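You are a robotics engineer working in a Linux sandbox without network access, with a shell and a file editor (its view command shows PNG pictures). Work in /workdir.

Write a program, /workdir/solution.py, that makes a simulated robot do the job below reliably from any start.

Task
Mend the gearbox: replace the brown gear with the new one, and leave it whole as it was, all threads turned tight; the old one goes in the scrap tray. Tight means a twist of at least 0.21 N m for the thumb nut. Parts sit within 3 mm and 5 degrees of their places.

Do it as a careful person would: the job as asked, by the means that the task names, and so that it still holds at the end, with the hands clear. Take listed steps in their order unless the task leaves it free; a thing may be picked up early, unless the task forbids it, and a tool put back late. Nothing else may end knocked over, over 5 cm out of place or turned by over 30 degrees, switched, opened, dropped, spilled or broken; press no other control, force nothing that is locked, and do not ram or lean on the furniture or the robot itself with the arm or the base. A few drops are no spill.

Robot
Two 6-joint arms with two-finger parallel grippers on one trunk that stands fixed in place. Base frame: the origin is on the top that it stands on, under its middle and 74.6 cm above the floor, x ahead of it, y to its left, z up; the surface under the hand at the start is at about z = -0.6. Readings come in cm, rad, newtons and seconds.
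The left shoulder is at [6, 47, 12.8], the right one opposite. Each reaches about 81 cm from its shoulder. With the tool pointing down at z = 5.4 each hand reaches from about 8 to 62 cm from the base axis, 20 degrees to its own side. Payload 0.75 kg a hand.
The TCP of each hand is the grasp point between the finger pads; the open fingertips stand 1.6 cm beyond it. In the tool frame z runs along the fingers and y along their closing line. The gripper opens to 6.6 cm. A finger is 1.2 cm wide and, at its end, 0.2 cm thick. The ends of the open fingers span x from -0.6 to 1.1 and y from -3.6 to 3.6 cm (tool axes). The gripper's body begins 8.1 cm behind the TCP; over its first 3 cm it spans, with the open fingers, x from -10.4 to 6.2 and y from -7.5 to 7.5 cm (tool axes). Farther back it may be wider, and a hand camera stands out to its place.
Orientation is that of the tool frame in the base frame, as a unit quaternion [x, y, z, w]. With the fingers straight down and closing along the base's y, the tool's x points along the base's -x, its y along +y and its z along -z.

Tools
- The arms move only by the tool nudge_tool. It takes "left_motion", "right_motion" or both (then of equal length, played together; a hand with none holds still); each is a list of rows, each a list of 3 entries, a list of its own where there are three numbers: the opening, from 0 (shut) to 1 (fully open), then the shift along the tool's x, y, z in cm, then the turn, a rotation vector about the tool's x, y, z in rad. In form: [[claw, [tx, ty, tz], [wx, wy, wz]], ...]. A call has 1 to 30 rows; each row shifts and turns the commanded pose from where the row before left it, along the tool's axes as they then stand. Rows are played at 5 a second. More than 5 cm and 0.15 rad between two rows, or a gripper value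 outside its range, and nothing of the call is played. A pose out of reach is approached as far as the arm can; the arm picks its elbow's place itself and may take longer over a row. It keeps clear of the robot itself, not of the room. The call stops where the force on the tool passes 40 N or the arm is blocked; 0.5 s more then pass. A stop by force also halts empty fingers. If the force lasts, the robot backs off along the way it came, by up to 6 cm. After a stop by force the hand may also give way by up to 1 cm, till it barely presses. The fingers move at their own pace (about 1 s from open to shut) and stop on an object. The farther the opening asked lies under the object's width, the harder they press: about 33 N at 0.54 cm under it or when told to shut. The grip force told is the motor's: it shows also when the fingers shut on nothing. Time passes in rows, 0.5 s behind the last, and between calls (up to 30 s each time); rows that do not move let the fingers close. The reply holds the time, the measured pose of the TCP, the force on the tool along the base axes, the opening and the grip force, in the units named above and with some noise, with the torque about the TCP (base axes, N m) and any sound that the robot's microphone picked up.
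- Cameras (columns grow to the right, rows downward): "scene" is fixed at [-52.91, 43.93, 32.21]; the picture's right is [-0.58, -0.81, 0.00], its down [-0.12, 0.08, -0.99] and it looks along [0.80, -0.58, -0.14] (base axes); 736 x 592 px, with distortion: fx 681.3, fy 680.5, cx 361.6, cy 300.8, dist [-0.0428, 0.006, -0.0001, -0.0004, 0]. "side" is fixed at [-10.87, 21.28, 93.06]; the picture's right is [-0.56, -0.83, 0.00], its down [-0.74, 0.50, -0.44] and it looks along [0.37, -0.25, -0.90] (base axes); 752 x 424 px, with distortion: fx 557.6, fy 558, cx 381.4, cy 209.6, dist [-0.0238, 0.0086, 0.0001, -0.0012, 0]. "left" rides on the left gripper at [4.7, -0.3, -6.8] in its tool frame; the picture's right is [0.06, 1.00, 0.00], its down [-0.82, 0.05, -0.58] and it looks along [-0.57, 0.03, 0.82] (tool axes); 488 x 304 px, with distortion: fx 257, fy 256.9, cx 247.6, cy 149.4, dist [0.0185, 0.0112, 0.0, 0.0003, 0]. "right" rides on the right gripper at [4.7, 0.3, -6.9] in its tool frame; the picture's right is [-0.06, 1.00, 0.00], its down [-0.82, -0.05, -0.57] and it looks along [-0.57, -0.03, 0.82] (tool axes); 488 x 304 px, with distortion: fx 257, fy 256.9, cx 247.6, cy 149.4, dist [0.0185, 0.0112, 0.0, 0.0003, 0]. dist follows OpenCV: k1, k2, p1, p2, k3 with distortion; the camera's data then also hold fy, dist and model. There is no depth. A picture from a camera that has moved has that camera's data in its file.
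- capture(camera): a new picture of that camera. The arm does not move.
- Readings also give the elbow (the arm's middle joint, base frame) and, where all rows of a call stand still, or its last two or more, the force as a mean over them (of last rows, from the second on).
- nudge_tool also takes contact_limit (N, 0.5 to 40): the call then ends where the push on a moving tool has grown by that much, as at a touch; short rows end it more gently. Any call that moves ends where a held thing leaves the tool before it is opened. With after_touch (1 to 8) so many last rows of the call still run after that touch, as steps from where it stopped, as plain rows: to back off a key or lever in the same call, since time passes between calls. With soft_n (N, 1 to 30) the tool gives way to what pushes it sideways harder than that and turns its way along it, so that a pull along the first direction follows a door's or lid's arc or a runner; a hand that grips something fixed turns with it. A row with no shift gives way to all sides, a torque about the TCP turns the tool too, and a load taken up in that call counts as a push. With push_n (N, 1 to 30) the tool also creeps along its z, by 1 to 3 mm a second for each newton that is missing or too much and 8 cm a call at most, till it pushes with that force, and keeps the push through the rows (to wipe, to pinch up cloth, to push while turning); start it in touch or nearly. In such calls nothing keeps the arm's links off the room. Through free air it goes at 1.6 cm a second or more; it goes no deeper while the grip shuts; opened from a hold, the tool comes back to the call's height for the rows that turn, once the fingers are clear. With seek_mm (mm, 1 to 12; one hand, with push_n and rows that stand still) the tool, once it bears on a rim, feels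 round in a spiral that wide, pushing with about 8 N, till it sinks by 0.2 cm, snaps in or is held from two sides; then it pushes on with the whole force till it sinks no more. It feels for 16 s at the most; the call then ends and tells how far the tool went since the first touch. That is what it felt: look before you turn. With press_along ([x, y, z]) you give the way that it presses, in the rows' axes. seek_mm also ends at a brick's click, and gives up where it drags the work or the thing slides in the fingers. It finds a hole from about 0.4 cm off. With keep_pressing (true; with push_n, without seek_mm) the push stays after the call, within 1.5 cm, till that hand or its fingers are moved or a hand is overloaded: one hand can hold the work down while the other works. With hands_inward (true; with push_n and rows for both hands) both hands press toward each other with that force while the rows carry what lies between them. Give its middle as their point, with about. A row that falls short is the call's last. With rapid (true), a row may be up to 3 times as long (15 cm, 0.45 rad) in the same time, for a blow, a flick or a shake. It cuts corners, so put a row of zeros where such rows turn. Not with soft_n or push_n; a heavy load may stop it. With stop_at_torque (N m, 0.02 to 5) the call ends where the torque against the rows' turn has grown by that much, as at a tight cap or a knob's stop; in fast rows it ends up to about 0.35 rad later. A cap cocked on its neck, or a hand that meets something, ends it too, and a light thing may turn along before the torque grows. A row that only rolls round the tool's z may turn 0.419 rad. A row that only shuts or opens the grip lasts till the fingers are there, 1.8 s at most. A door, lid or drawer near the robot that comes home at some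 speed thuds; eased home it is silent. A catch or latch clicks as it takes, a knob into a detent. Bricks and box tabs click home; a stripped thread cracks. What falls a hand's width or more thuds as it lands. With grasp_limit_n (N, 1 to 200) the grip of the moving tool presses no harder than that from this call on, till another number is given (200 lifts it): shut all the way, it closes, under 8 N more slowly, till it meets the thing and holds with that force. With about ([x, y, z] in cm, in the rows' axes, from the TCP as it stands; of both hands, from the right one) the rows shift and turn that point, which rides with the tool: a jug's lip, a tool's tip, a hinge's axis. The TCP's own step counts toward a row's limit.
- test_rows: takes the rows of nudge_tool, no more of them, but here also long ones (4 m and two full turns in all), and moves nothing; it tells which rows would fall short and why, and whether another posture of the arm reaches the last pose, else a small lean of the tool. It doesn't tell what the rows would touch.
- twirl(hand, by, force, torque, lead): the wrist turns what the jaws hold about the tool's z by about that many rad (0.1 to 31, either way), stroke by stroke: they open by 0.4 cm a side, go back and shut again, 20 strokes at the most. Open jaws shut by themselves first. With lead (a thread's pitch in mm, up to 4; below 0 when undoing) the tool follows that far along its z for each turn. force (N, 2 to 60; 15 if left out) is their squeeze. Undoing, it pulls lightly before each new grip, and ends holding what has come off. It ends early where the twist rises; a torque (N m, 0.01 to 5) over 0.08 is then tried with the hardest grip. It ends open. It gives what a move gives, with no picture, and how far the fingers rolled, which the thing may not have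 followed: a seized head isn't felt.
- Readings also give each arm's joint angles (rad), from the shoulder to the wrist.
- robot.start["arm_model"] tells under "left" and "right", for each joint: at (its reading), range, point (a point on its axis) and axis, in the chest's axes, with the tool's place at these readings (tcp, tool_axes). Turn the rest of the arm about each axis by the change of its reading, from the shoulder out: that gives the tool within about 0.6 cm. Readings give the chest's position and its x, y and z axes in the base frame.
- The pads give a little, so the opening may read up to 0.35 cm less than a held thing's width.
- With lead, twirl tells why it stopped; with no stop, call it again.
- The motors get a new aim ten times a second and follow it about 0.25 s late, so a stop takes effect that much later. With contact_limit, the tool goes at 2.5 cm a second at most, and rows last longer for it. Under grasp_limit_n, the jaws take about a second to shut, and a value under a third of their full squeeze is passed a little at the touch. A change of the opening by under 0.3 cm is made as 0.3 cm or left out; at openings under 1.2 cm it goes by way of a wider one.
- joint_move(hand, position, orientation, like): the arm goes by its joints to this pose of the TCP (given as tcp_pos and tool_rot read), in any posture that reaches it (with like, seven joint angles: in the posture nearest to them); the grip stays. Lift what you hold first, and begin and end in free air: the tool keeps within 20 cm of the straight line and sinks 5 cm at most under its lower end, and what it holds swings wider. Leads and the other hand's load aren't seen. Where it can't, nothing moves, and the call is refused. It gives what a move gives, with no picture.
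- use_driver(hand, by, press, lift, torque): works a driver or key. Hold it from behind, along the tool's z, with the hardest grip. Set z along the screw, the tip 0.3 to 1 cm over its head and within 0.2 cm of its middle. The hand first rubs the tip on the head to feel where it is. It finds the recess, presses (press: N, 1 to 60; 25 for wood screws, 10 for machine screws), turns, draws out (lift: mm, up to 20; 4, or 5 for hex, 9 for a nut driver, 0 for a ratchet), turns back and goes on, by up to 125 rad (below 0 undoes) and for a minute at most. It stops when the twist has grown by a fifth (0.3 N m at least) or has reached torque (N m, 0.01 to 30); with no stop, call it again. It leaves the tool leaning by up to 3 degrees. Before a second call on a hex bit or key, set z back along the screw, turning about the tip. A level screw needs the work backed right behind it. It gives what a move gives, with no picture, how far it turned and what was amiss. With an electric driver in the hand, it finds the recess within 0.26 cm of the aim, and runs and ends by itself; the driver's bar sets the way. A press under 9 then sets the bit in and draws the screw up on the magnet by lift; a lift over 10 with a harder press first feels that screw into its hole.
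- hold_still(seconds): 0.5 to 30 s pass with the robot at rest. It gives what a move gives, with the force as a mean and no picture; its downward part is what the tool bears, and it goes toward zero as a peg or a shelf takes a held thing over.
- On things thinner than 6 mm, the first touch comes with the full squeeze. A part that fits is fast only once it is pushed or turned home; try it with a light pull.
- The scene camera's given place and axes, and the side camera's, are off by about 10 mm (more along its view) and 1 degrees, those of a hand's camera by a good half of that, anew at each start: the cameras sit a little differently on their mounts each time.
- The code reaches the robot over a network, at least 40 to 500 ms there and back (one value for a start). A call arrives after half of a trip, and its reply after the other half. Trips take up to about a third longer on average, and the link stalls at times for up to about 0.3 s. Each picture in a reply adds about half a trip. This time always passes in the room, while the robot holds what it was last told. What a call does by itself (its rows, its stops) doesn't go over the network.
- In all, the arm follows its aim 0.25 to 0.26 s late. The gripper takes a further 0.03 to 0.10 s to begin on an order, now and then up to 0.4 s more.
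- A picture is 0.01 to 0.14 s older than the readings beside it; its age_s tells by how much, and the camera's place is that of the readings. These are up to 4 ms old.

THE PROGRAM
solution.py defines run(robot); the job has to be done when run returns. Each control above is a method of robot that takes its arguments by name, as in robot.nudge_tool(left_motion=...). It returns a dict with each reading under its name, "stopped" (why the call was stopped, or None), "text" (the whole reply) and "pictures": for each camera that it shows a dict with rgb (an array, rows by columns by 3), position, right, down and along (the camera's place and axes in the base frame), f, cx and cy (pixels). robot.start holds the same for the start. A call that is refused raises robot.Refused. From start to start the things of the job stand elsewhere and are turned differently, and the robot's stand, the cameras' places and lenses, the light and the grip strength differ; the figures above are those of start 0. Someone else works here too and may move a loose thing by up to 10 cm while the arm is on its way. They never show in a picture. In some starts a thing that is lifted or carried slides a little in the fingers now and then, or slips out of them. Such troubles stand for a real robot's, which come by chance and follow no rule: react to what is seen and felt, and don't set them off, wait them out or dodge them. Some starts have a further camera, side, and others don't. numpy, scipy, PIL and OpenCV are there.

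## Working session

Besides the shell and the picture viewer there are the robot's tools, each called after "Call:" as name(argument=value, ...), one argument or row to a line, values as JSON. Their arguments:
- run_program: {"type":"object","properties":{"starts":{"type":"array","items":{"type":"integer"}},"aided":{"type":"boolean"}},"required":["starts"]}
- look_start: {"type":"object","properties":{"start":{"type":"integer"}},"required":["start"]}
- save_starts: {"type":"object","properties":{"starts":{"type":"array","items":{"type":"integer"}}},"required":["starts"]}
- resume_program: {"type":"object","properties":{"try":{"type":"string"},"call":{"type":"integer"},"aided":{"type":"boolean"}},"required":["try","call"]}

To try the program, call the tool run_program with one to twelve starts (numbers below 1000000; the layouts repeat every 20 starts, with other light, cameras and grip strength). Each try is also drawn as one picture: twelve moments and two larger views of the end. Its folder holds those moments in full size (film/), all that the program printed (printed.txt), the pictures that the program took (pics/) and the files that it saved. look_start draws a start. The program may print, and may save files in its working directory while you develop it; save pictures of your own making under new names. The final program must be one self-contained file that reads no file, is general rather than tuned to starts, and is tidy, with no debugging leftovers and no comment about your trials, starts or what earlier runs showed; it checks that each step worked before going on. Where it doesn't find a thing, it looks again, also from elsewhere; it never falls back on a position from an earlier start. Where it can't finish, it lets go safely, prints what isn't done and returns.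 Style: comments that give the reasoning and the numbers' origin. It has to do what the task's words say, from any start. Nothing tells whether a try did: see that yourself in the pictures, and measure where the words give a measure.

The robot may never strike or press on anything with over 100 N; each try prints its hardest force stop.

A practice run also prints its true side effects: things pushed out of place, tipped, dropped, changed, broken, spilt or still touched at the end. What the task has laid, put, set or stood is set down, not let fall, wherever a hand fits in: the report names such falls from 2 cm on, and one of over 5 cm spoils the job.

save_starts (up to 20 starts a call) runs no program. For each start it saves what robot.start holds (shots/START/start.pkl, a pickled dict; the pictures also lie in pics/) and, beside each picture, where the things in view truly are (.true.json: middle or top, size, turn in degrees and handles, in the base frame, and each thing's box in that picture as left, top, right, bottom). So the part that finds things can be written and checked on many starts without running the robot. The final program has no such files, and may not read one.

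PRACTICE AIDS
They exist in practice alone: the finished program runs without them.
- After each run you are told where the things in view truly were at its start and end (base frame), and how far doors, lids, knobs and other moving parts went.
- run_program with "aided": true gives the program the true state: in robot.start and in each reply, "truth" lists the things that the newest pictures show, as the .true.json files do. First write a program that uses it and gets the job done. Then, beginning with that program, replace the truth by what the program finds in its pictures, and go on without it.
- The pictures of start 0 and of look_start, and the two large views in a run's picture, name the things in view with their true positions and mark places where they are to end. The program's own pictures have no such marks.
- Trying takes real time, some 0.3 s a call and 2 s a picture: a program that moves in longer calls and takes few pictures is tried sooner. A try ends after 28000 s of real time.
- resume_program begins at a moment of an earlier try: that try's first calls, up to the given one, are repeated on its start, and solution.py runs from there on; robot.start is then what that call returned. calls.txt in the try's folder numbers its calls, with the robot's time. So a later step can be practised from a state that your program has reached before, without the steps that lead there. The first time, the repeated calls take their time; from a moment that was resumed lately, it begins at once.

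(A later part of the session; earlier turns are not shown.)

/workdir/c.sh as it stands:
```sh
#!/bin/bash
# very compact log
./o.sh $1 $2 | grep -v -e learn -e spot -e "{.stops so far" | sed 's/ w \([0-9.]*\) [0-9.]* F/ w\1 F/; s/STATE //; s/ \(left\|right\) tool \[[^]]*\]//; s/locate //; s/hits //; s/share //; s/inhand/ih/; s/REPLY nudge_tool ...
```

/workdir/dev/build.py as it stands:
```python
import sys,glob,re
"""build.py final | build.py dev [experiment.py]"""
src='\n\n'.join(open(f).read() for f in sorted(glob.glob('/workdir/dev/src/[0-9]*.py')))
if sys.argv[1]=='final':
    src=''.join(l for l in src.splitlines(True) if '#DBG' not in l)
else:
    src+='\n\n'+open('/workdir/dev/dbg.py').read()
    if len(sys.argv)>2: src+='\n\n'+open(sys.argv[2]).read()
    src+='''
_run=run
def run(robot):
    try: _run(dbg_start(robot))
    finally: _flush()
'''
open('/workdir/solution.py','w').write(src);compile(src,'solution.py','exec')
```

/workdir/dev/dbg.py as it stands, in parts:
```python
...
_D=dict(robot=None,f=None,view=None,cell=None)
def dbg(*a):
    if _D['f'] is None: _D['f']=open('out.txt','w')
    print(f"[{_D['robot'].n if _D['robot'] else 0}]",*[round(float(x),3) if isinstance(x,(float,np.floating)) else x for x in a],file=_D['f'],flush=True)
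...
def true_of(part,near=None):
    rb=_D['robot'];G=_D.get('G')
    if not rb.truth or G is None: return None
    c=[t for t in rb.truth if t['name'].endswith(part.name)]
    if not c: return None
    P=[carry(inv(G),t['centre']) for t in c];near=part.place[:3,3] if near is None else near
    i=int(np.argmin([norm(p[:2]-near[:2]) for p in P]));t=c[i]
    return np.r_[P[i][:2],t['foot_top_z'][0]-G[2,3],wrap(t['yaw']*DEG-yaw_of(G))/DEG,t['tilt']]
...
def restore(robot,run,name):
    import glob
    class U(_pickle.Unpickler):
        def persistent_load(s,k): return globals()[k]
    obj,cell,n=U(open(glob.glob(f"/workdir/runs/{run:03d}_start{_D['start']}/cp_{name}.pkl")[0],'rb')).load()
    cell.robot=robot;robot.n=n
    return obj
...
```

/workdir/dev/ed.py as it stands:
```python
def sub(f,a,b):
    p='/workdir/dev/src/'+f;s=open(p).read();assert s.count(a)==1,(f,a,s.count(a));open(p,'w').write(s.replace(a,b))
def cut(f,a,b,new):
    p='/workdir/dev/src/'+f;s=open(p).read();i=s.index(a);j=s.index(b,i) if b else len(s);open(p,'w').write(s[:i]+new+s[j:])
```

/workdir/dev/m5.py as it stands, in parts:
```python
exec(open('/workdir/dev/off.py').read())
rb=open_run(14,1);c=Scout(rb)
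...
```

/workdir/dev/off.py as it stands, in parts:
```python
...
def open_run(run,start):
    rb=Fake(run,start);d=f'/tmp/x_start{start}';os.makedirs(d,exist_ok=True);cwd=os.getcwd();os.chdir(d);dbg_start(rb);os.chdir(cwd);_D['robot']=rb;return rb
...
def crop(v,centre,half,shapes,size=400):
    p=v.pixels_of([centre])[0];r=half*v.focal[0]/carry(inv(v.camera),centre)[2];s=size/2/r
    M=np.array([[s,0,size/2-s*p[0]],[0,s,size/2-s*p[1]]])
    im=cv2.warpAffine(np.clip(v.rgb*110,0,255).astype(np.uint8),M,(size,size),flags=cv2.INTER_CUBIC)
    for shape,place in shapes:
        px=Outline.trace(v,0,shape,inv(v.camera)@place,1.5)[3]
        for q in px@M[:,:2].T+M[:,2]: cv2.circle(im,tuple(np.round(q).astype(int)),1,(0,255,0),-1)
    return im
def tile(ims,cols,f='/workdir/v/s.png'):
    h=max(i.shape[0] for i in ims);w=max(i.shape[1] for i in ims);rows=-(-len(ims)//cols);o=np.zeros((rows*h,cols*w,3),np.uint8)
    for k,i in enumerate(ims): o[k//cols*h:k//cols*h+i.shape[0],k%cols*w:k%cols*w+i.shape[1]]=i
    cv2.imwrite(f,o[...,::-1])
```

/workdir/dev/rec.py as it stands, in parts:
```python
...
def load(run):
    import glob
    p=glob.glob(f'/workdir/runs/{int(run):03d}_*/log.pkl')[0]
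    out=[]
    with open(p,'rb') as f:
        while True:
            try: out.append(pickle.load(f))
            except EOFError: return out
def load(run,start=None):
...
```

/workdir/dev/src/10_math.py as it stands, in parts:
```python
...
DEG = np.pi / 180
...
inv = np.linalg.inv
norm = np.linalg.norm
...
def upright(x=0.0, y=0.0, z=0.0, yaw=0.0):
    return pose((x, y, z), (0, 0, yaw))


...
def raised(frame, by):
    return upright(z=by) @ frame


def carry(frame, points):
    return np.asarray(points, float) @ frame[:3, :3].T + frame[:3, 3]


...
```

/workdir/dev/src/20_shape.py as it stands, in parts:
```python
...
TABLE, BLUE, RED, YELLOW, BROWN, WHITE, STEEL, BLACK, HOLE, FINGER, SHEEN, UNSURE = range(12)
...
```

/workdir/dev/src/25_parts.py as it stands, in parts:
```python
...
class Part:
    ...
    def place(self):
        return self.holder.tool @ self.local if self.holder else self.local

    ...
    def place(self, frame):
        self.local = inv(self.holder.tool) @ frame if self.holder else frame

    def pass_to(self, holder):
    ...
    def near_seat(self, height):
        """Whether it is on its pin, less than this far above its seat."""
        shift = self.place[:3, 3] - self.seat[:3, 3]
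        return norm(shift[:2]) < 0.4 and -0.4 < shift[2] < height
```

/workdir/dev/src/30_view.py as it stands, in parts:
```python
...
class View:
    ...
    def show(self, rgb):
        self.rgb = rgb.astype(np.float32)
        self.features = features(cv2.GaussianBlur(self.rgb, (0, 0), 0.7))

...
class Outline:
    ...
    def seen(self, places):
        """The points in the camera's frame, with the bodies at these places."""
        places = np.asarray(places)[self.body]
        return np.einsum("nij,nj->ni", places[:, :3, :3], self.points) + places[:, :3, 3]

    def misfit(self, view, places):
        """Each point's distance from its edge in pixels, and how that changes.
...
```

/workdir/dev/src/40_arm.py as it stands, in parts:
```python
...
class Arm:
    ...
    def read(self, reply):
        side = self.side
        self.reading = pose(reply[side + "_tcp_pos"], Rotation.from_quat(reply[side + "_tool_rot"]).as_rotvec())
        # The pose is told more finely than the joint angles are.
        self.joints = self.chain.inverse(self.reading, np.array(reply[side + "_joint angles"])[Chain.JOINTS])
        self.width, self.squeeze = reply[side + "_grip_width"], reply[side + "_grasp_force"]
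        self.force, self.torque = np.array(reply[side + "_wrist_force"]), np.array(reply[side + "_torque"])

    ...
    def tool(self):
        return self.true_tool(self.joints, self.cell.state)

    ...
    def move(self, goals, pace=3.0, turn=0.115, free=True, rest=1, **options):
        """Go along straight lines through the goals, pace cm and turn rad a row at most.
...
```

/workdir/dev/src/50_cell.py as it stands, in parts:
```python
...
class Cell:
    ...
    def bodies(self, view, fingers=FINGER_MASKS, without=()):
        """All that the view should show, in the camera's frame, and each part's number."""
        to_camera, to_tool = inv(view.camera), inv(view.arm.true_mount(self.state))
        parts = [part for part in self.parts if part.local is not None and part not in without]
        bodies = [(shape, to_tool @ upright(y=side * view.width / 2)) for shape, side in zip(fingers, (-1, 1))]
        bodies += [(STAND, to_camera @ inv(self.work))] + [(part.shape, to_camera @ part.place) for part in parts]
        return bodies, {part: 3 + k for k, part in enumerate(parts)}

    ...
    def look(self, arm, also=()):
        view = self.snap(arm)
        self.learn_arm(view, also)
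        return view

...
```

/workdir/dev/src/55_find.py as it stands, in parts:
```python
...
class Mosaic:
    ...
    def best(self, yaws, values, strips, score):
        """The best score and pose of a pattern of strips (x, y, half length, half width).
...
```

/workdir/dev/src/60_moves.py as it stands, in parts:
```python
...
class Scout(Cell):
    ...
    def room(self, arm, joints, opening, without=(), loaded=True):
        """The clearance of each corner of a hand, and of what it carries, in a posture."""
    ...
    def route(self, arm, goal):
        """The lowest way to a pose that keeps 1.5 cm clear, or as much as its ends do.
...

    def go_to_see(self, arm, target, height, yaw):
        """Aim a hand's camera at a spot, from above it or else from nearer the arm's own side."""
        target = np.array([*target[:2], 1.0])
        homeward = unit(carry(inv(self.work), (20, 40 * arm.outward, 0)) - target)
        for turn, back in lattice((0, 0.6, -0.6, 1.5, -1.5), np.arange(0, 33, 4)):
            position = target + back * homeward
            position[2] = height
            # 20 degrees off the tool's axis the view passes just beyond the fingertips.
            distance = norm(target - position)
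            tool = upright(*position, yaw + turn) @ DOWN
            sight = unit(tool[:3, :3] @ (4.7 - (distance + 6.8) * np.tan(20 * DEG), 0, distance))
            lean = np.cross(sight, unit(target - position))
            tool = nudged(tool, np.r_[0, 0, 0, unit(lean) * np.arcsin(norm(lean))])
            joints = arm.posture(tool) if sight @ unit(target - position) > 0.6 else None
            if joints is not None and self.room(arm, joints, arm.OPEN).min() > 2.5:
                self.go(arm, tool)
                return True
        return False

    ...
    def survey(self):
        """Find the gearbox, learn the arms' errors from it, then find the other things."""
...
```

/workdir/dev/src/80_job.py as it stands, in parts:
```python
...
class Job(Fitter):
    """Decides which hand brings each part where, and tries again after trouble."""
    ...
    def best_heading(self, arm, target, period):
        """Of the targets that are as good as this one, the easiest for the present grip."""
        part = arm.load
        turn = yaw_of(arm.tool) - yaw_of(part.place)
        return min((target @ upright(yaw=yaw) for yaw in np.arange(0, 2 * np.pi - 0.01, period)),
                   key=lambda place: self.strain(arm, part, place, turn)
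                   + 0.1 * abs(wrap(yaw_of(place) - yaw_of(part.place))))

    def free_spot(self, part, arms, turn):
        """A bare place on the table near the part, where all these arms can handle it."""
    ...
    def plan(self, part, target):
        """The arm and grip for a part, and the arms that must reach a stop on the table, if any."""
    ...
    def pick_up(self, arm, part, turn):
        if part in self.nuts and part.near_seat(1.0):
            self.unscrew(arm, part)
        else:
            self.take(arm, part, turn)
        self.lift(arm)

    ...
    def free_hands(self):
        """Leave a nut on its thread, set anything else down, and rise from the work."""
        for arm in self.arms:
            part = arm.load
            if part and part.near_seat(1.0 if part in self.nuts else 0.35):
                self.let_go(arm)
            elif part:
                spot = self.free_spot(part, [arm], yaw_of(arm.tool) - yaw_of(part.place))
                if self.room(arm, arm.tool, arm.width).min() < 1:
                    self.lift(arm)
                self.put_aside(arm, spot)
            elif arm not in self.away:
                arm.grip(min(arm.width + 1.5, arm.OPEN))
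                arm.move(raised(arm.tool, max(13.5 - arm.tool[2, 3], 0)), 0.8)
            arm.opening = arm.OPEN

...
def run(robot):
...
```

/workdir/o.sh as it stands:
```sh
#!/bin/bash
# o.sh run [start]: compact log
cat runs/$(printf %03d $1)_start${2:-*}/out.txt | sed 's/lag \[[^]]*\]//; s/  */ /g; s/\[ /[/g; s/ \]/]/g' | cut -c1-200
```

```bash
cd /workdir/dev; cp -r src src_037; cat > h1.py <<'E'
import sys
exec(open('/workdir/dev/off.py').read())
rows=[]
def dbg_located(cell,view,part,best):
    if best[2] is None or HOLE not in part.shape.materials: return
    o=view.best;kept=part.local;part.place=best[2]
    pl=[p for _,p in cell.bodies(view)[0]];seat=part.near_seat(3.5);part.local=kept
    met=o.weights*(abs(o.misfit(view,pl)[0])<0.9);h=o.inner==HOLE
    hs=[]
    for m in part.shape.middles[part.shape.materials==HOLE]:
        k=h&(norm(o.points-m,axis=1)<1)
        if k.sum()>=5: hs.append((int(k.sum()),round(met[k].mean(),2)))
    rows.append((int(sys.argv[2]),view.n,part.name,'held' if part.holder else 'seat' if seat else 'loose',round(met[~h].mean(),2),hs))
def checkpoint(*a): pass
def dbg_joints(*a): pass
rb=open_run(int(sys.argv[1]),int(sys.argv[2]))
try: run(rb)
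except Exception as e: print('ERR',repr(e)[:80])
pickle.dump(rows,open(f'/tmp/h1_{sys.argv[2]}.pkl','wb'))
E
time (for s in 18 20 23 24 26 27 28 29 30 31 32 33; do echo $s; done | OMP_NUM_THREADS=1 xargs -P2 -I{} python3 h1.py 37 {} | grep -c -e done -e ERR)
python3 - <<'E'
import pickle,glob,numpy as np
R=sum((pickle.load(open(f,'rb')) for f in glob.glob('/tmp/h1_*.pkl')),[])
for name in('thumb nut','bridge bar'):
    for st in('loose','seat','held'):
        r=[x for x in R if x[2]==name and x[3]==st]
        w=[min([h[1] for h in x[5]],default=-1) for x in r]
        print(name,st,len(r),'outline',np.percentile([x[4] for x in r],[0,5,25,50]).round(2),'weakest hole',np.percentile(w,[0,5,25,50]).round(2))
        if st=='loose':
            for i in np.argsort(w)[:7]: print('   ',r[i][:2],r[i][4],[(a,float(b)) for a,b in r[i][5]])
E
```

```text
12
thumb nut loose 76 outline [0.38 0.42 0.72 0.79] weakest hole [0.64 0.82 1.   1.  ]
    (20, 470) 0.72 [(11, 0.64)]
    (20, 476) 0.69 [(10, 0.7)]
    (20, 488) 0.69 [(10, 0.7)]
    (20, 482) 0.67 [(10, 0.8)]
    (20, 464) 0.7 [(10, 0.82)]
    (20, 278) 0.64 [(11, 0.91)]
    (24, 408) 0.71 [(18, 1.0)]
thumb nut seat 66 outline [0.75 0.79 0.84 0.9 ] weakest hole [0.36 0.63 0.89 1.  ]
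thumb nut held 496 outline [0.39 0.85 0.93 0.96] weakest hole [0.07 0.61 0.89 1.  ]
bridge bar loose 36 outline [0.97 0.98 1.   1.  ] weakest hole [0.   0.43 0.82 0.98]
    (30, 355) 0.97 [(23, 0.0), (17, 1.0), (13, 0.23)]
    (30, 358) 0.97 [(28, 0.0), (18, 1.0), (12, 0.08)]
    (29, 287) 1.0 [(25, 0.93), (17, 0.94), (12, 0.58)]
    (28, 357) 1.0 [(26, 0.58), (17, 0.94), (12, 0.75)]
    (24, 292) 0.99 [(22, 1.0), (15, 0.8), (11, 0.64)]
    (28, 286) 1.0 [(24, 0.67), (16, 1.0), (12, 0.92)]
    (29, 377) 1.0 [(27, 0.84), (17, 1.0), (13, 0.69)]
bridge bar seat 35 outline [0.93 0.95 0.97 0.98] weakest hole [0.48 0.6  0.78 0.88]
bridge bar held 72 outline [0.89 0.93 0.95 0.97] weakest hole [0.   0.   0.   0.15]
real	2m43.484s
user	5m14.568s
sys	0m1.978s
```

```bash
cd /workdir/dev; python3 - <<'E'
exec(open('/workdir/dev/off.py').read())
rb=open_run(31,25)
T=[r['truth'] for _,_,r in rb.log if r.get('truth')]
for t in T[-1]:
    if t['name'] in('thumb nut','hand wheel','new gear'): print(t)
E
cd ..; ./c.sh 31 25 | grep -B6 -A8 slipped | head -30
```

```text
{'name': 'new gear', 'centre': [23.2, 8.4, 2.3], 'size': [5.5, 5.5, 2.4], 'yaw': 147.0, 'tilt': 0, 'foot_top_z': [1.1, 3.5]}
{'name': 'hand wheel', 'centre': [11.0, 12.2, 2.3], 'size': [5.2, 5.1, 5.2], 'yaw': -26.0, 'tilt': 0, 'foot_top_z': [-0.3, 4.9]}
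{'name': 'thumb nut', 'centre': [22.5, 17.7, 6.2], 'size': [3.0, 3.0, 1.7], 'yaw': -101.0, 'tilt': 180, 'foot_top_z': [5.4, 7.1]}
{'name': 'thumb nut', 'centre': [24.1, -3.8, 5.5], 'size': [3.0, 3.0, 1.7], 'yaw': 175.0, 'tilt': 0, 'foot_top_z': [4.6, 6.3]}
[134] settle 2 [0. 0.01 0.01] [-0.02 -0.17 0.27]
[135] shut w2.66 F [-3. 3.6 -0.5] T [-0.13 -0.09 0.] part [-10.8 0.01 5.77 -0.92 1.17] true [-10.75 0. 5.72 -1.26 0.]
[138] thumb nut 77 0.97 [-10.78 0.01 5.75 -90.48 1.07] true [-10.75 0.1 5.72 -90.26 1.] ih [-0.29 0. -1.97 111.91 0.53]
[139] pull w2.66 F [-0.8 -0.5 -3.3] T [-0.11 -0.04 0.05] part [-10.76 0.1 6.27 -90.5 1.34] true [-10.74 0.2 6.22 -90.26 1.]
[140] lifted w2.66 F [-0.3 0.3 -2.9] T [-0.07 -0.06 0.09] part [-10.73 0.07 7.8 -90.39 1.35] true [-10.65 0.09 7.72 -90.26 1.]
[141]  373.5 {'stopped': 'stopped in row 28 (left hand): the held thing left the tool
[141] TROUBLE the thumb nut slipped out of the fingers [-25.42 -0.41 0.02 80.74 180.]
[141] CHECKPOINT t141
[145] thumb nut 45 0.94 [-25.69 -0.47 -0.35 11.16 1.17] true [-25.42 -0.41 0.02 80.74 180.]
[145] CHECKPOINT s2
[145] STEP remove thumb nut
[145] plan thumb nut right 0.03 202.5 True
[148] thumb nut 82 0.86 [10.77 -0.04 5.01 0.1 0.38] true [10.81 0. 4.92 -0.26 0.]
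[152] settle 3 [-0.07 0.04 0.13] [0.09 0.53 0.72]
[153] thumb nut 85 0.83 [10.75 -0.04 5.01 0.1 0.76] true [10.81 0. 4.92 -0.26 0.]
```

```bash
cd /workdir/dev; python3 - <<'E'
from ed import *
sub('60_moves.py','''    def go_to_see(self, arm, target, height, yaw):
        """Aim a hand's camera at a spot, from above it or else from nearer the arm's own side."""''','''    def go_to_see(self, arm, target, height, yaw, slant=0.0):
        """Aim a hand's camera at a spot, from above it or else from nearer the arm's own side.

        With slant, the hand stands back by so much for a more oblique view.
        """''')
sub('60_moves.py','''            position = target + back * homeward
''','''            position = target + back * homeward - slant * upright(yaw=yaw + turn)[:3, 0]
''')
sub('80_job.py','self.room(arm, arm.tool, arm.width)','self.room(arm, arm.joints, arm.width)')
E
cat > e3.py <<'E'
def run(robot):
    c=Job(robot);c.survey();rng=np.random.default_rng(_D['start']);count=0
    def drop(part,arm,goal):
        nonlocal count
        way=c.route(arm,goal);k=int(rng.uniform(0.1,1.0)*len(way))+1
        arm.move(way[:k],2.0,rest=0)
        at=part.place.copy();part.pass_to(None)
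        arm.opening=part.grip_width+1.0
        arm.move(way[k:k+8] or way[-1:],2.0,rest=2)
        part.local=None;arm.opening=arm.OPEN
        arm.move(raised(arm.tool,max(15-arm.tool[2,3],0)),1.5)
        c.go_to_see(arm,at[:2,3],24,-c.state[3]);wide=c.look(arm)
        t=true_of(part,at[:3,3]);dbg('DROP',part.name,show(at),t)
        if t is None: return
        views=[]
        arm=c.arms[0] if carry(c.work,(*t[:2],0))[1]>0 else c.arms[1]
        for h in(0,-110,110):
            if c.go_to_see(arm,t[:2],13,h*arm.outward*DEG-c.state[3],6): views.append(c.look(arm))
        t=true_of(part,t[:3]);count+=1
        checkpoint((c,part,at,wide,views,t),c,'d%d'%count)
        if t[4]<3 and t[2]<1.2 and part is not c.bar:
            part.local=upright(*t[:3],t[3]*DEG);return True
        if part is c.bar: part.local=upright(*t[:3],t[3]*DEG)
    ok=[]
    for part in (c.new,c.wheel,*c.nuts):
        try:
            for k in range(3):
                arm,turn,stop=c.plan(part,None);spot=c.free_spot(part,stop,turn)
                c.pick_up(arm,part,turn)
                if k or part is c.new: spot=raised(part.seat,3 if part is c.wheel else 8 if part is c.new else 2)
                if not drop(part,arm,raised(c.best_heading(arm,spot,np.pi/6),2)@inv(part.local)): break
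        except Trouble as e:
            dbg('TROUBLE',e);c.free_hands()
    for part in (c.bar,):
        arm,turn,stop=c.plan(part,None);spot=c.free_spot(part,stop,turn)
        c.pick_up(arm,part,turn);drop(part,arm,raised(spot,2)@inv(part.local))
E
python3 build.py dev e3.py
```

```text
(no output)
```

Call:
run_program(
  starts=[20,24,27,28,31,32],
  aided=true,
)

```text
start 20: the program ran to its end; ended at 940 s after 391 calls; force stops 0; side effects: none; picture: runs/038_start20/film.png
truly, at the start (base frame, cm): brass pinion middle [21.2, 15.6, 3.9], turned -87.0 degrees; large gear middle [21.7, 5.5, 2.4], turned -87.0 degrees; new gear middle [10.6, -13.8, 1.0], turned 84.0 degrees; bridge bar middle [21.4, 10.1, 4.3], turned -87.0 degrees; hand wheel middle [21.2, 15.6, 7.6], turned -87.0 degrees; thumb nut middle [20.9, 20.9, 5.6], turned -87.0 degrees; thumb nut middle [21.9, -0.7, 5.6], turned -87.0 degrees; brown gear middle [21.4, 11.5, 2.4], turned -87.0 degrees; scrap top [26.9, -12.6, 0.2], turned 104.0 degrees; scrap tray middle [26.9, -12.6, 1.1], turned 104.0 degrees; leaflet middle [49.2, 11.8, 13.1], turned -75.0 degrees
truly, at the end (base frame, cm): brass pinion middle [21.2, 15.6, 3.9], turned -87.0 degrees; large gear middle [21.6, 5.5, 2.4], turned -88.0 degrees; new gear middle [10.6, -14.7, 1.0], turned 62.0 degrees; bridge bar middle [28.0, 11.8, 1.1], turned -88.0 degrees; hand wheel middle [-13.2, 12.1, 2.4], turned 121.0 degrees; thumb nut middle [31.0, 34.2, 0.7], turned 57.0 degrees; thumb nut middle [22.2, -5.6, 1.5], turned -75.0 degrees; brown gear middle [21.4, 11.5, 2.4], turned -89.0 degrees; scrap top [26.9, -12.6, 0.2], turned 104.0 degrees; leaflet middle [49.2, 11.8, 13.1], turned -75.0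 degrees; scrap tray middle [26.9, -12.6, 1.1], turned 104.0 degrees

start 24: the program ran to its end; ended at 921 s after 374 calls; force stops 0; side effects: none; picture: runs/038_start24/film.png
truly, at the start (base frame, cm): brass pinion middle [33.9, 14.8, 3.7], turned -90.0 degrees; large gear middle [33.8, 4.7, 2.2], turned -90.0 degrees; new gear middle [15.3, -4.7, 0.8], turned 34.0 degrees; bridge bar middle [33.8, 9.3, 4.1], turned -90.0 degrees; hand wheel middle [33.9, 14.8, 7.4], turned -90.0 degrees; thumb nut middle [33.9, 20.1, 5.4], turned -90.0 degrees; thumb nut middle [33.7, -1.5, 5.4], turned -90.0 degrees; brown gear middle [33.8, 10.8, 2.2], turned -90.0 degrees; scrap top [33.6, -20.2, 0.0], turned 106.0 degrees; scrap tray middle [33.6, -20.2, 0.9], turned 106.0 degrees; leaflet middle [60.9, 6.8, 12.9], turned -79.0 degrees
truly, at the end (base frame, cm): brass pinion middle [33.9, 14.8, 3.7], turned -90.0 degrees; large gear middle [33.8, 4.7, 2.2], turned -90.0 degrees; new gear middle [19.8, 4.6, 1.2], turned 44.0 degrees; bridge bar middle [27.6, 19.3, 0.1], turned -92.0 degrees; hand wheel middle [18.8, 23.1, 2.2], turned -157.0 degrees; thumb nut middle [33.2, 26.0, 1.0], turned 91.0 degrees; thumb nut middle [5.4, -0.7, 1.0], turned 79.0 degrees; brown gear middle [33.8, 10.8, 2.2], turned -90.0 degrees; scrap top [33.6, -20.2, 0.0], turned 106.0 degrees; leaflet middle [60.9, 6.8, 12.9], turned -79.0 degrees; scrap tray middle [33.6, -20.2, 0.9], turned 106.0 degrees

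start 27: the program ran to its end; ended at 907 s after 374 calls; force stops 0; side effects: none; picture: runs/038_start27/film.png
truly, at the start (base frame, cm): brass pinion middle [18.3, 20.1, 3.4], turned -76.0 degrees; large gear middle [20.8, 10.3, 1.9], turned -76.0 degrees; new gear middle [8.4, -7.8, 0.5], turned -83.0 degrees; bridge bar middle [19.7, 14.8, 3.8], turned -76.0 degrees; hand wheel middle [18.3, 20.1, 7.1], turned -76.0 degrees; thumb nut middle [17.0, 25.2, 5.1], turned -76.0 degrees; thumb nut middle [22.3, 4.3, 5.1], turned -76.0 degrees; brown gear middle [19.3, 16.2, 1.9], turned -76.0 degrees; scrap top [30.1, -15.1, -0.3], turned -82.0 degrees; leaflet middle [38.9, 34.1, 12.6], turned -71.0 degrees; scrap tray middle [30.1, -15.1, 0.6], turned -82.0 degrees; oil can middle [69.8, -24.0, 8.6], turned -64.0 degrees
truly, at the end (base frame, cm):

start 28: the program ran to its end; ended at 1004 s after 424 calls; force stops 0; side effects: none; picture: runs/038_start28/film.png
truly, at the start (base frame, cm): brass pinion middle [18.1, 7.2, 3.6], turned -99.0 degrees; large gear middle [16.5, -2.8, 2.1], turned -99.0 degrees; new gear middle [0.0, -19.5, 0.7], turned 151.0 degrees; bridge bar middle [17.2, 1.7, 4.0], turned -99.0 degrees; hand wheel middle [18.1, 7.2, 7.3], turned -99.0 degrees; thumb nut middle [19.0, 12.4, 5.3], turned -99.0 degrees; thumb nut middle [15.5, -8.9, 5.3], turned -99.0 degrees; brown gear middle [17.5, 3.2, 2.1], turned -99.0 degrees; scrap top [21.1, -23.1, -0.1], turned -106.0 degrees; leaflet middle [45.0, -3.5, 12.8], turned -109.0 degrees; scrap tray middle [21.1, -23.1, 0.8], turned -106.0 degrees; oil can middle [47.7, -53.8, 8.8], turned -87.0 degrees
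truly, at the end (base frame, cm): brass pinion middle [18.1, 7.2, 3.6], turned -100.0 degrees; large gear middle [16.5, -2.8, 2.1], turned -100.0 degrees; new gear middle [8.0, 4.5, 1.1], turned 108.0 degrees; bridge bar middle [28.1, 13.0, 0.0], turned -101.0 degrees; hand wheel middle [35.0, 4.1, 2.1], turned -164.0 degrees; thumb nut middle [21.3, 19.2, 0.4], turned 46.0 degrees; thumb nut middle [23.8, 5.5, 0.6], turned -97.0 degrees; brown gear middle [17.5, 3.2, 2.1], turned -99.0 degrees; scrap top [21.1, -23.1, -0.1], turned -106.0 degrees; leaflet middle [45.0, -3.5, 12.8], turned -109.0 degrees; scrap tray middle [21.1, -23.1, 0.8], turned -106.0 degrees; oil can middle [47.7, -53.8, 8.8], turned -87.0 degrees

start 31: the program ran to its end; ended at 812 s after 336 calls; force stops 0; side effects: none; picture: runs/038_start31/film.png
truly, at the start (base frame, cm): brass pinion middle [25.0, -1.8, 3.4], turned -98.0 degrees; large gear middle [23.6, -11.8, 2.0], turned -98.0 degrees; new gear middle [30.3, -23.5, 0.6], turned -27.0 degrees; bridge bar middle [24.2, -7.3, 3.8], turned -98.0 degrees; hand wheel middle [25.0, -1.8, 7.2], turned -98.0 degrees; thumb nut middle [25.7, 3.4, 5.2], turned -98.0 degrees; thumb nut middle [22.8, -18.0, 5.2], turned -98.0 degrees; brown gear middle [24.4, -5.8, 2.0], turned -98.0 degrees; scrap top [23.9, -37.1, -0.2], turned -103.0 degrees; scrap tray middle [23.9, -37.1, 0.6], turned -103.0 degrees; leaflet middle [51.8, -20.4, 12.7], turned -111.0 degrees
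truly, at the end (base frame, cm):

start 32: the program ran to its end; ended at 912 s after 326 calls; force stops 0; side effects: none; picture: runs/038_start32/film.png
truly, at the start (base frame, cm): brass pinion middle [16.5, 14.3, 3.3], turned -76.0 degrees; large gear middle [19.0, 4.5, 1.8], turned -76.0 degrees; new gear middle [12.9, -20.0, 0.4], turned -164.0 degrees; bridge bar middle [17.8, 9.0, 3.7], turned -76.0 degrees; hand wheel middle [16.5, 14.3, 7.0], turned -76.0 degrees; thumb nut middle [15.2, 19.5, 5.0], turned -76.0 degrees; thumb nut middle [20.5, -1.5, 5.0], turned -76.0 degrees; brown gear middle [17.5, 10.4, 1.8], turned -76.0 degrees; scrap top [29.2, -21.5, -0.4], turned -95.0 degrees; leaflet middle [40.0, 24.6, 12.5], turned -82.0 degrees; scrap tray middle [29.2, -21.5, 0.5], turned -95.0 degrees
truly, at the end (base frame, cm): brass pinion middle [16.5, 14.3, 3.3], turned -76.0 degrees; large gear middle [19.0, 4.5, 1.8], turned -76.0 degrees; new gear middle [18.8, -22.2, 0.4], turned -167.0 degrees; bridge bar middle [24.5, 17.8, 0.5], turned -78.0 degrees; hand wheel middle [3.3, 7.7, 1.7], turned 5.0 degrees; thumb nut middle [13.0, 26.6, 0.1], turned 128.0 degrees; thumb nut middle [26.7, -12.3, 0.6], turned 99.0 degrees; brown gear middle [17.5, 10.4, 1.8], turned -76.0 degrees; scrap top [29.2, -21.5, -0.4], turned -95.0 degrees; leaflet middle [40.0, 24.6, 12.5], turned -82.0 degrees; scrap tray middle [29.2, -21.5, 0.5], turned -95.0 degrees
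```

```bash
cd /workdir; for s in 20 24 27 28 31 32; do ./o.sh 38 $s | grep -e DROP -e TROUBLE | sed -E 's/(\.[0-9])[0-9]/\1/g; s/DROP //; s/(thumb|hand|new|bridge) //' | awk -v s=$s '{print s,$2,$3,$4,$5,"->",$8,$9,$10,$12}'; done | sort -k2,2 -s
```

```text
20 TROUBLE the right arm -> reach there  
20 TROUBLE there is no -> for the left 
27 TROUBLE the right arm -> reach there  
32 TROUBLE the gear is -> it was  
32 TROUBLE there is no -> for the left 
20 bar [-1.3 2.0 8.4 -> [-1.4 6.6 -0.0 90.]
24 bar [-9.8 -9.9 5.1 -> [-9.9 -6.3 -0.0 180.]
27 bar [-0.0 1.0 8.4 -> [0.0 0.9 7.5 4.]
28 bar [-13.1 9.4 8.8 -> [-12.8 8.9 -0.0 0.]
31 bar [4.7 11.2 8.9 -> [0.0 -0.0 3.9 0.]
32 bar [-6.9 8.8 8.2 -> [-6.9 8.6 -0.0 90.]
24 gear [9.7 -10.8 8.9 -> [3.1 -10.1 -0.0 180.]
28 gear [0.2 -2.4 11.4 -> [-1.2 -9.5 -1.4 145.]
31 gear [-1.4 -0.0 11.2 -> [2.0 0.0 4.9 180.]
20 nut [-16.6 -0.4 7.3 -> [-16.6 -0.6 -0.0 0.]
20 nut [-16.1 -0.3 4.5 -> [-20.1 0.6 -0.0 0.]
20 nut [-14.4 0.7 6.1 -> [-23.6 10.6 -0.0 180.]
20 nut [15.1 -3.1 7.2 -> [14.6 -3.0 -0.0 0.]
20 nut [14.0 -3. 6.6 -> [15.7 0.0 -0.0 96.]
24 nut [-18.1 0.1 6.9 -> [-18.2 -0.0 -0.0 0.]
24 nut [-14.1 0.3 6.9 -> [-16.6 -0.7 -0.5 90.]
24 nut [15.3 -4.9 5.8 -> [14.9 -5.0 -0.0 0.]
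24 nut [12.2 -1.8 7.9 -> [10.2 -28.3 -0.5 90.]
27 nut [-10.3 -5.4 7.0 -> [-8.7 -18.5 -0.0 180.]
27 nut [10.1 9.7 4.2 -> [10.5 9.6 -0.0 0.]
27 nut [10.8 0.0 9.2 -> [10.8 -0.0 5.6 0.]
28 nut [-19.2 0.2 5. -> [-19.1 0.6 -0.0 0.]
28 nut [-19.3 0.7 4.1 -> [-19.1 0.8 -0.0 0.]
28 nut [-18.1 1.0 3.3 -> [-17.8 1.1 -0.0 0.]
28 nut [15. -1.3 6.4 -> [14.5 -9.7 -0.0 0.]
28 nut [11.0 -0.6 8.5 -> [25.2 -0.4 -0.0 0.]
28 nut [10.8 0.0 8.9 -> [10.7 0.0 5.6 0.]
31 nut [-18.4 0.4 5.4 -> [-18.5 0.4 5.4 1.]
31 nut [15.2 -4.2 5.9 -> [10.8 0.0 4.9 0.]
32 nut [-18.1 -0.2 5.4 -> [-18.2 -0.3 -0.0 0.]
32 nut [14.5 -3.1 6.3 -> [20.0 -0.7 -0.0 0.]
32 nut [16.1 -0.1 6.0 -> [22.8 3.3 -0.6 90.]
20 wheel [-5.1 -5.4 9.1 -> [-3.6 -34.5 -1.1 56.]
24 wheel [-5.4 -7.2 9.3 -> [-10.7 -12.1 -1.0 57.]
27 wheel [-6.0 -11.8 9.1 -> [-5.2 -11.8 -0.0 0.]
27 wheel [-4.6 -7.2 5.8 -> [-5.1 -7.6 -0.0 0.]
27 wheel [-5.1 -6.6 5.7 -> [-12.9 -14.1 -2.4 145.]
28 wheel [-6.9 11.9 3.7 -> [-5.4 12.6 -1.0 57.]
31 wheel [-7.0 -2.0 8.4 -> [-4.1 -16.2 -1.0 56.]
32 wheel [-5.2 -3.4 9.0 -> [-2.3 -14.4 -1.0 57.]
```

```bash
cd /workdir/dev; cat > drops.py <<'E'
def drops(runs=(38,),name=''):
    for r in runs:
      for d in sorted(glob.glob(f'/workdir/runs/{r:03d}_start*')):
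        s=int(d.split('start')[-1]);_D['start']=s
        class R: n=0;truth=None
        _D['robot']=R
        for k in range(1,30):
            if not os.path.exists(f'{d}/cp_d{k}.pkl'): break
            c,part,at,wide,views,t=restore(R,r,f'd{k}')
            if name in part.name and t is not None: yield (s,k),c,part,at,wide,views,t
E
python3 - <<'E'
exec(open('/workdir/dev/off.py').read());exec(open('/workdir/dev/drops.py').read())
ims=[];seen={}
for key,c,part,at,wide,views,t in drops():
    kind=(part.name,round(t[4]/30))
    if t[4]<20 or seen.get(kind,0)>=1+(kind==('thumb nut',3)): continue
    seen[kind]=seen.get(kind,0)+1;print(key,part.name,t,len(views))
    for v in (views+views)[:3]: ims.append(crop(v,(*t[:2],1.5),2.6 if 'nut' in part.name else 4.5 if part is not c.bar else 8,[],200))
tile(ims,6)
E
```

```text
(20, 3) thumb nut [-23.64  10.67  -0.02 144.35 180.  ] 3
(20, 5) thumb nut [15.71  0.04 -0.02 12.35 96.  ] 3
(20, 6) bridge bar [-1.4   6.64 -0.02 -0.65 90.  ] 3
(24, 1) new gear [  3.1  -10.18  -0.02 104.53 180.  ] 3
(24, 2) hand wheel [-10.78 -12.11  -1.02 -57.47  57.  ] 3
(24, 4) thumb nut [ -16.69   -0.77   -0.52 -178.47   90.  ] 3
(24, 7) bridge bar [ -9.93  -6.31  -0.02  -1.47 180.  ] 3
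(27, 3) hand wheel [ -12.99  -14.1    -2.42 -149.23  145.  ] 3
(28, 1) new gear [  -1.22   -9.56   -1.42 -152.67  145.  ] 3
```

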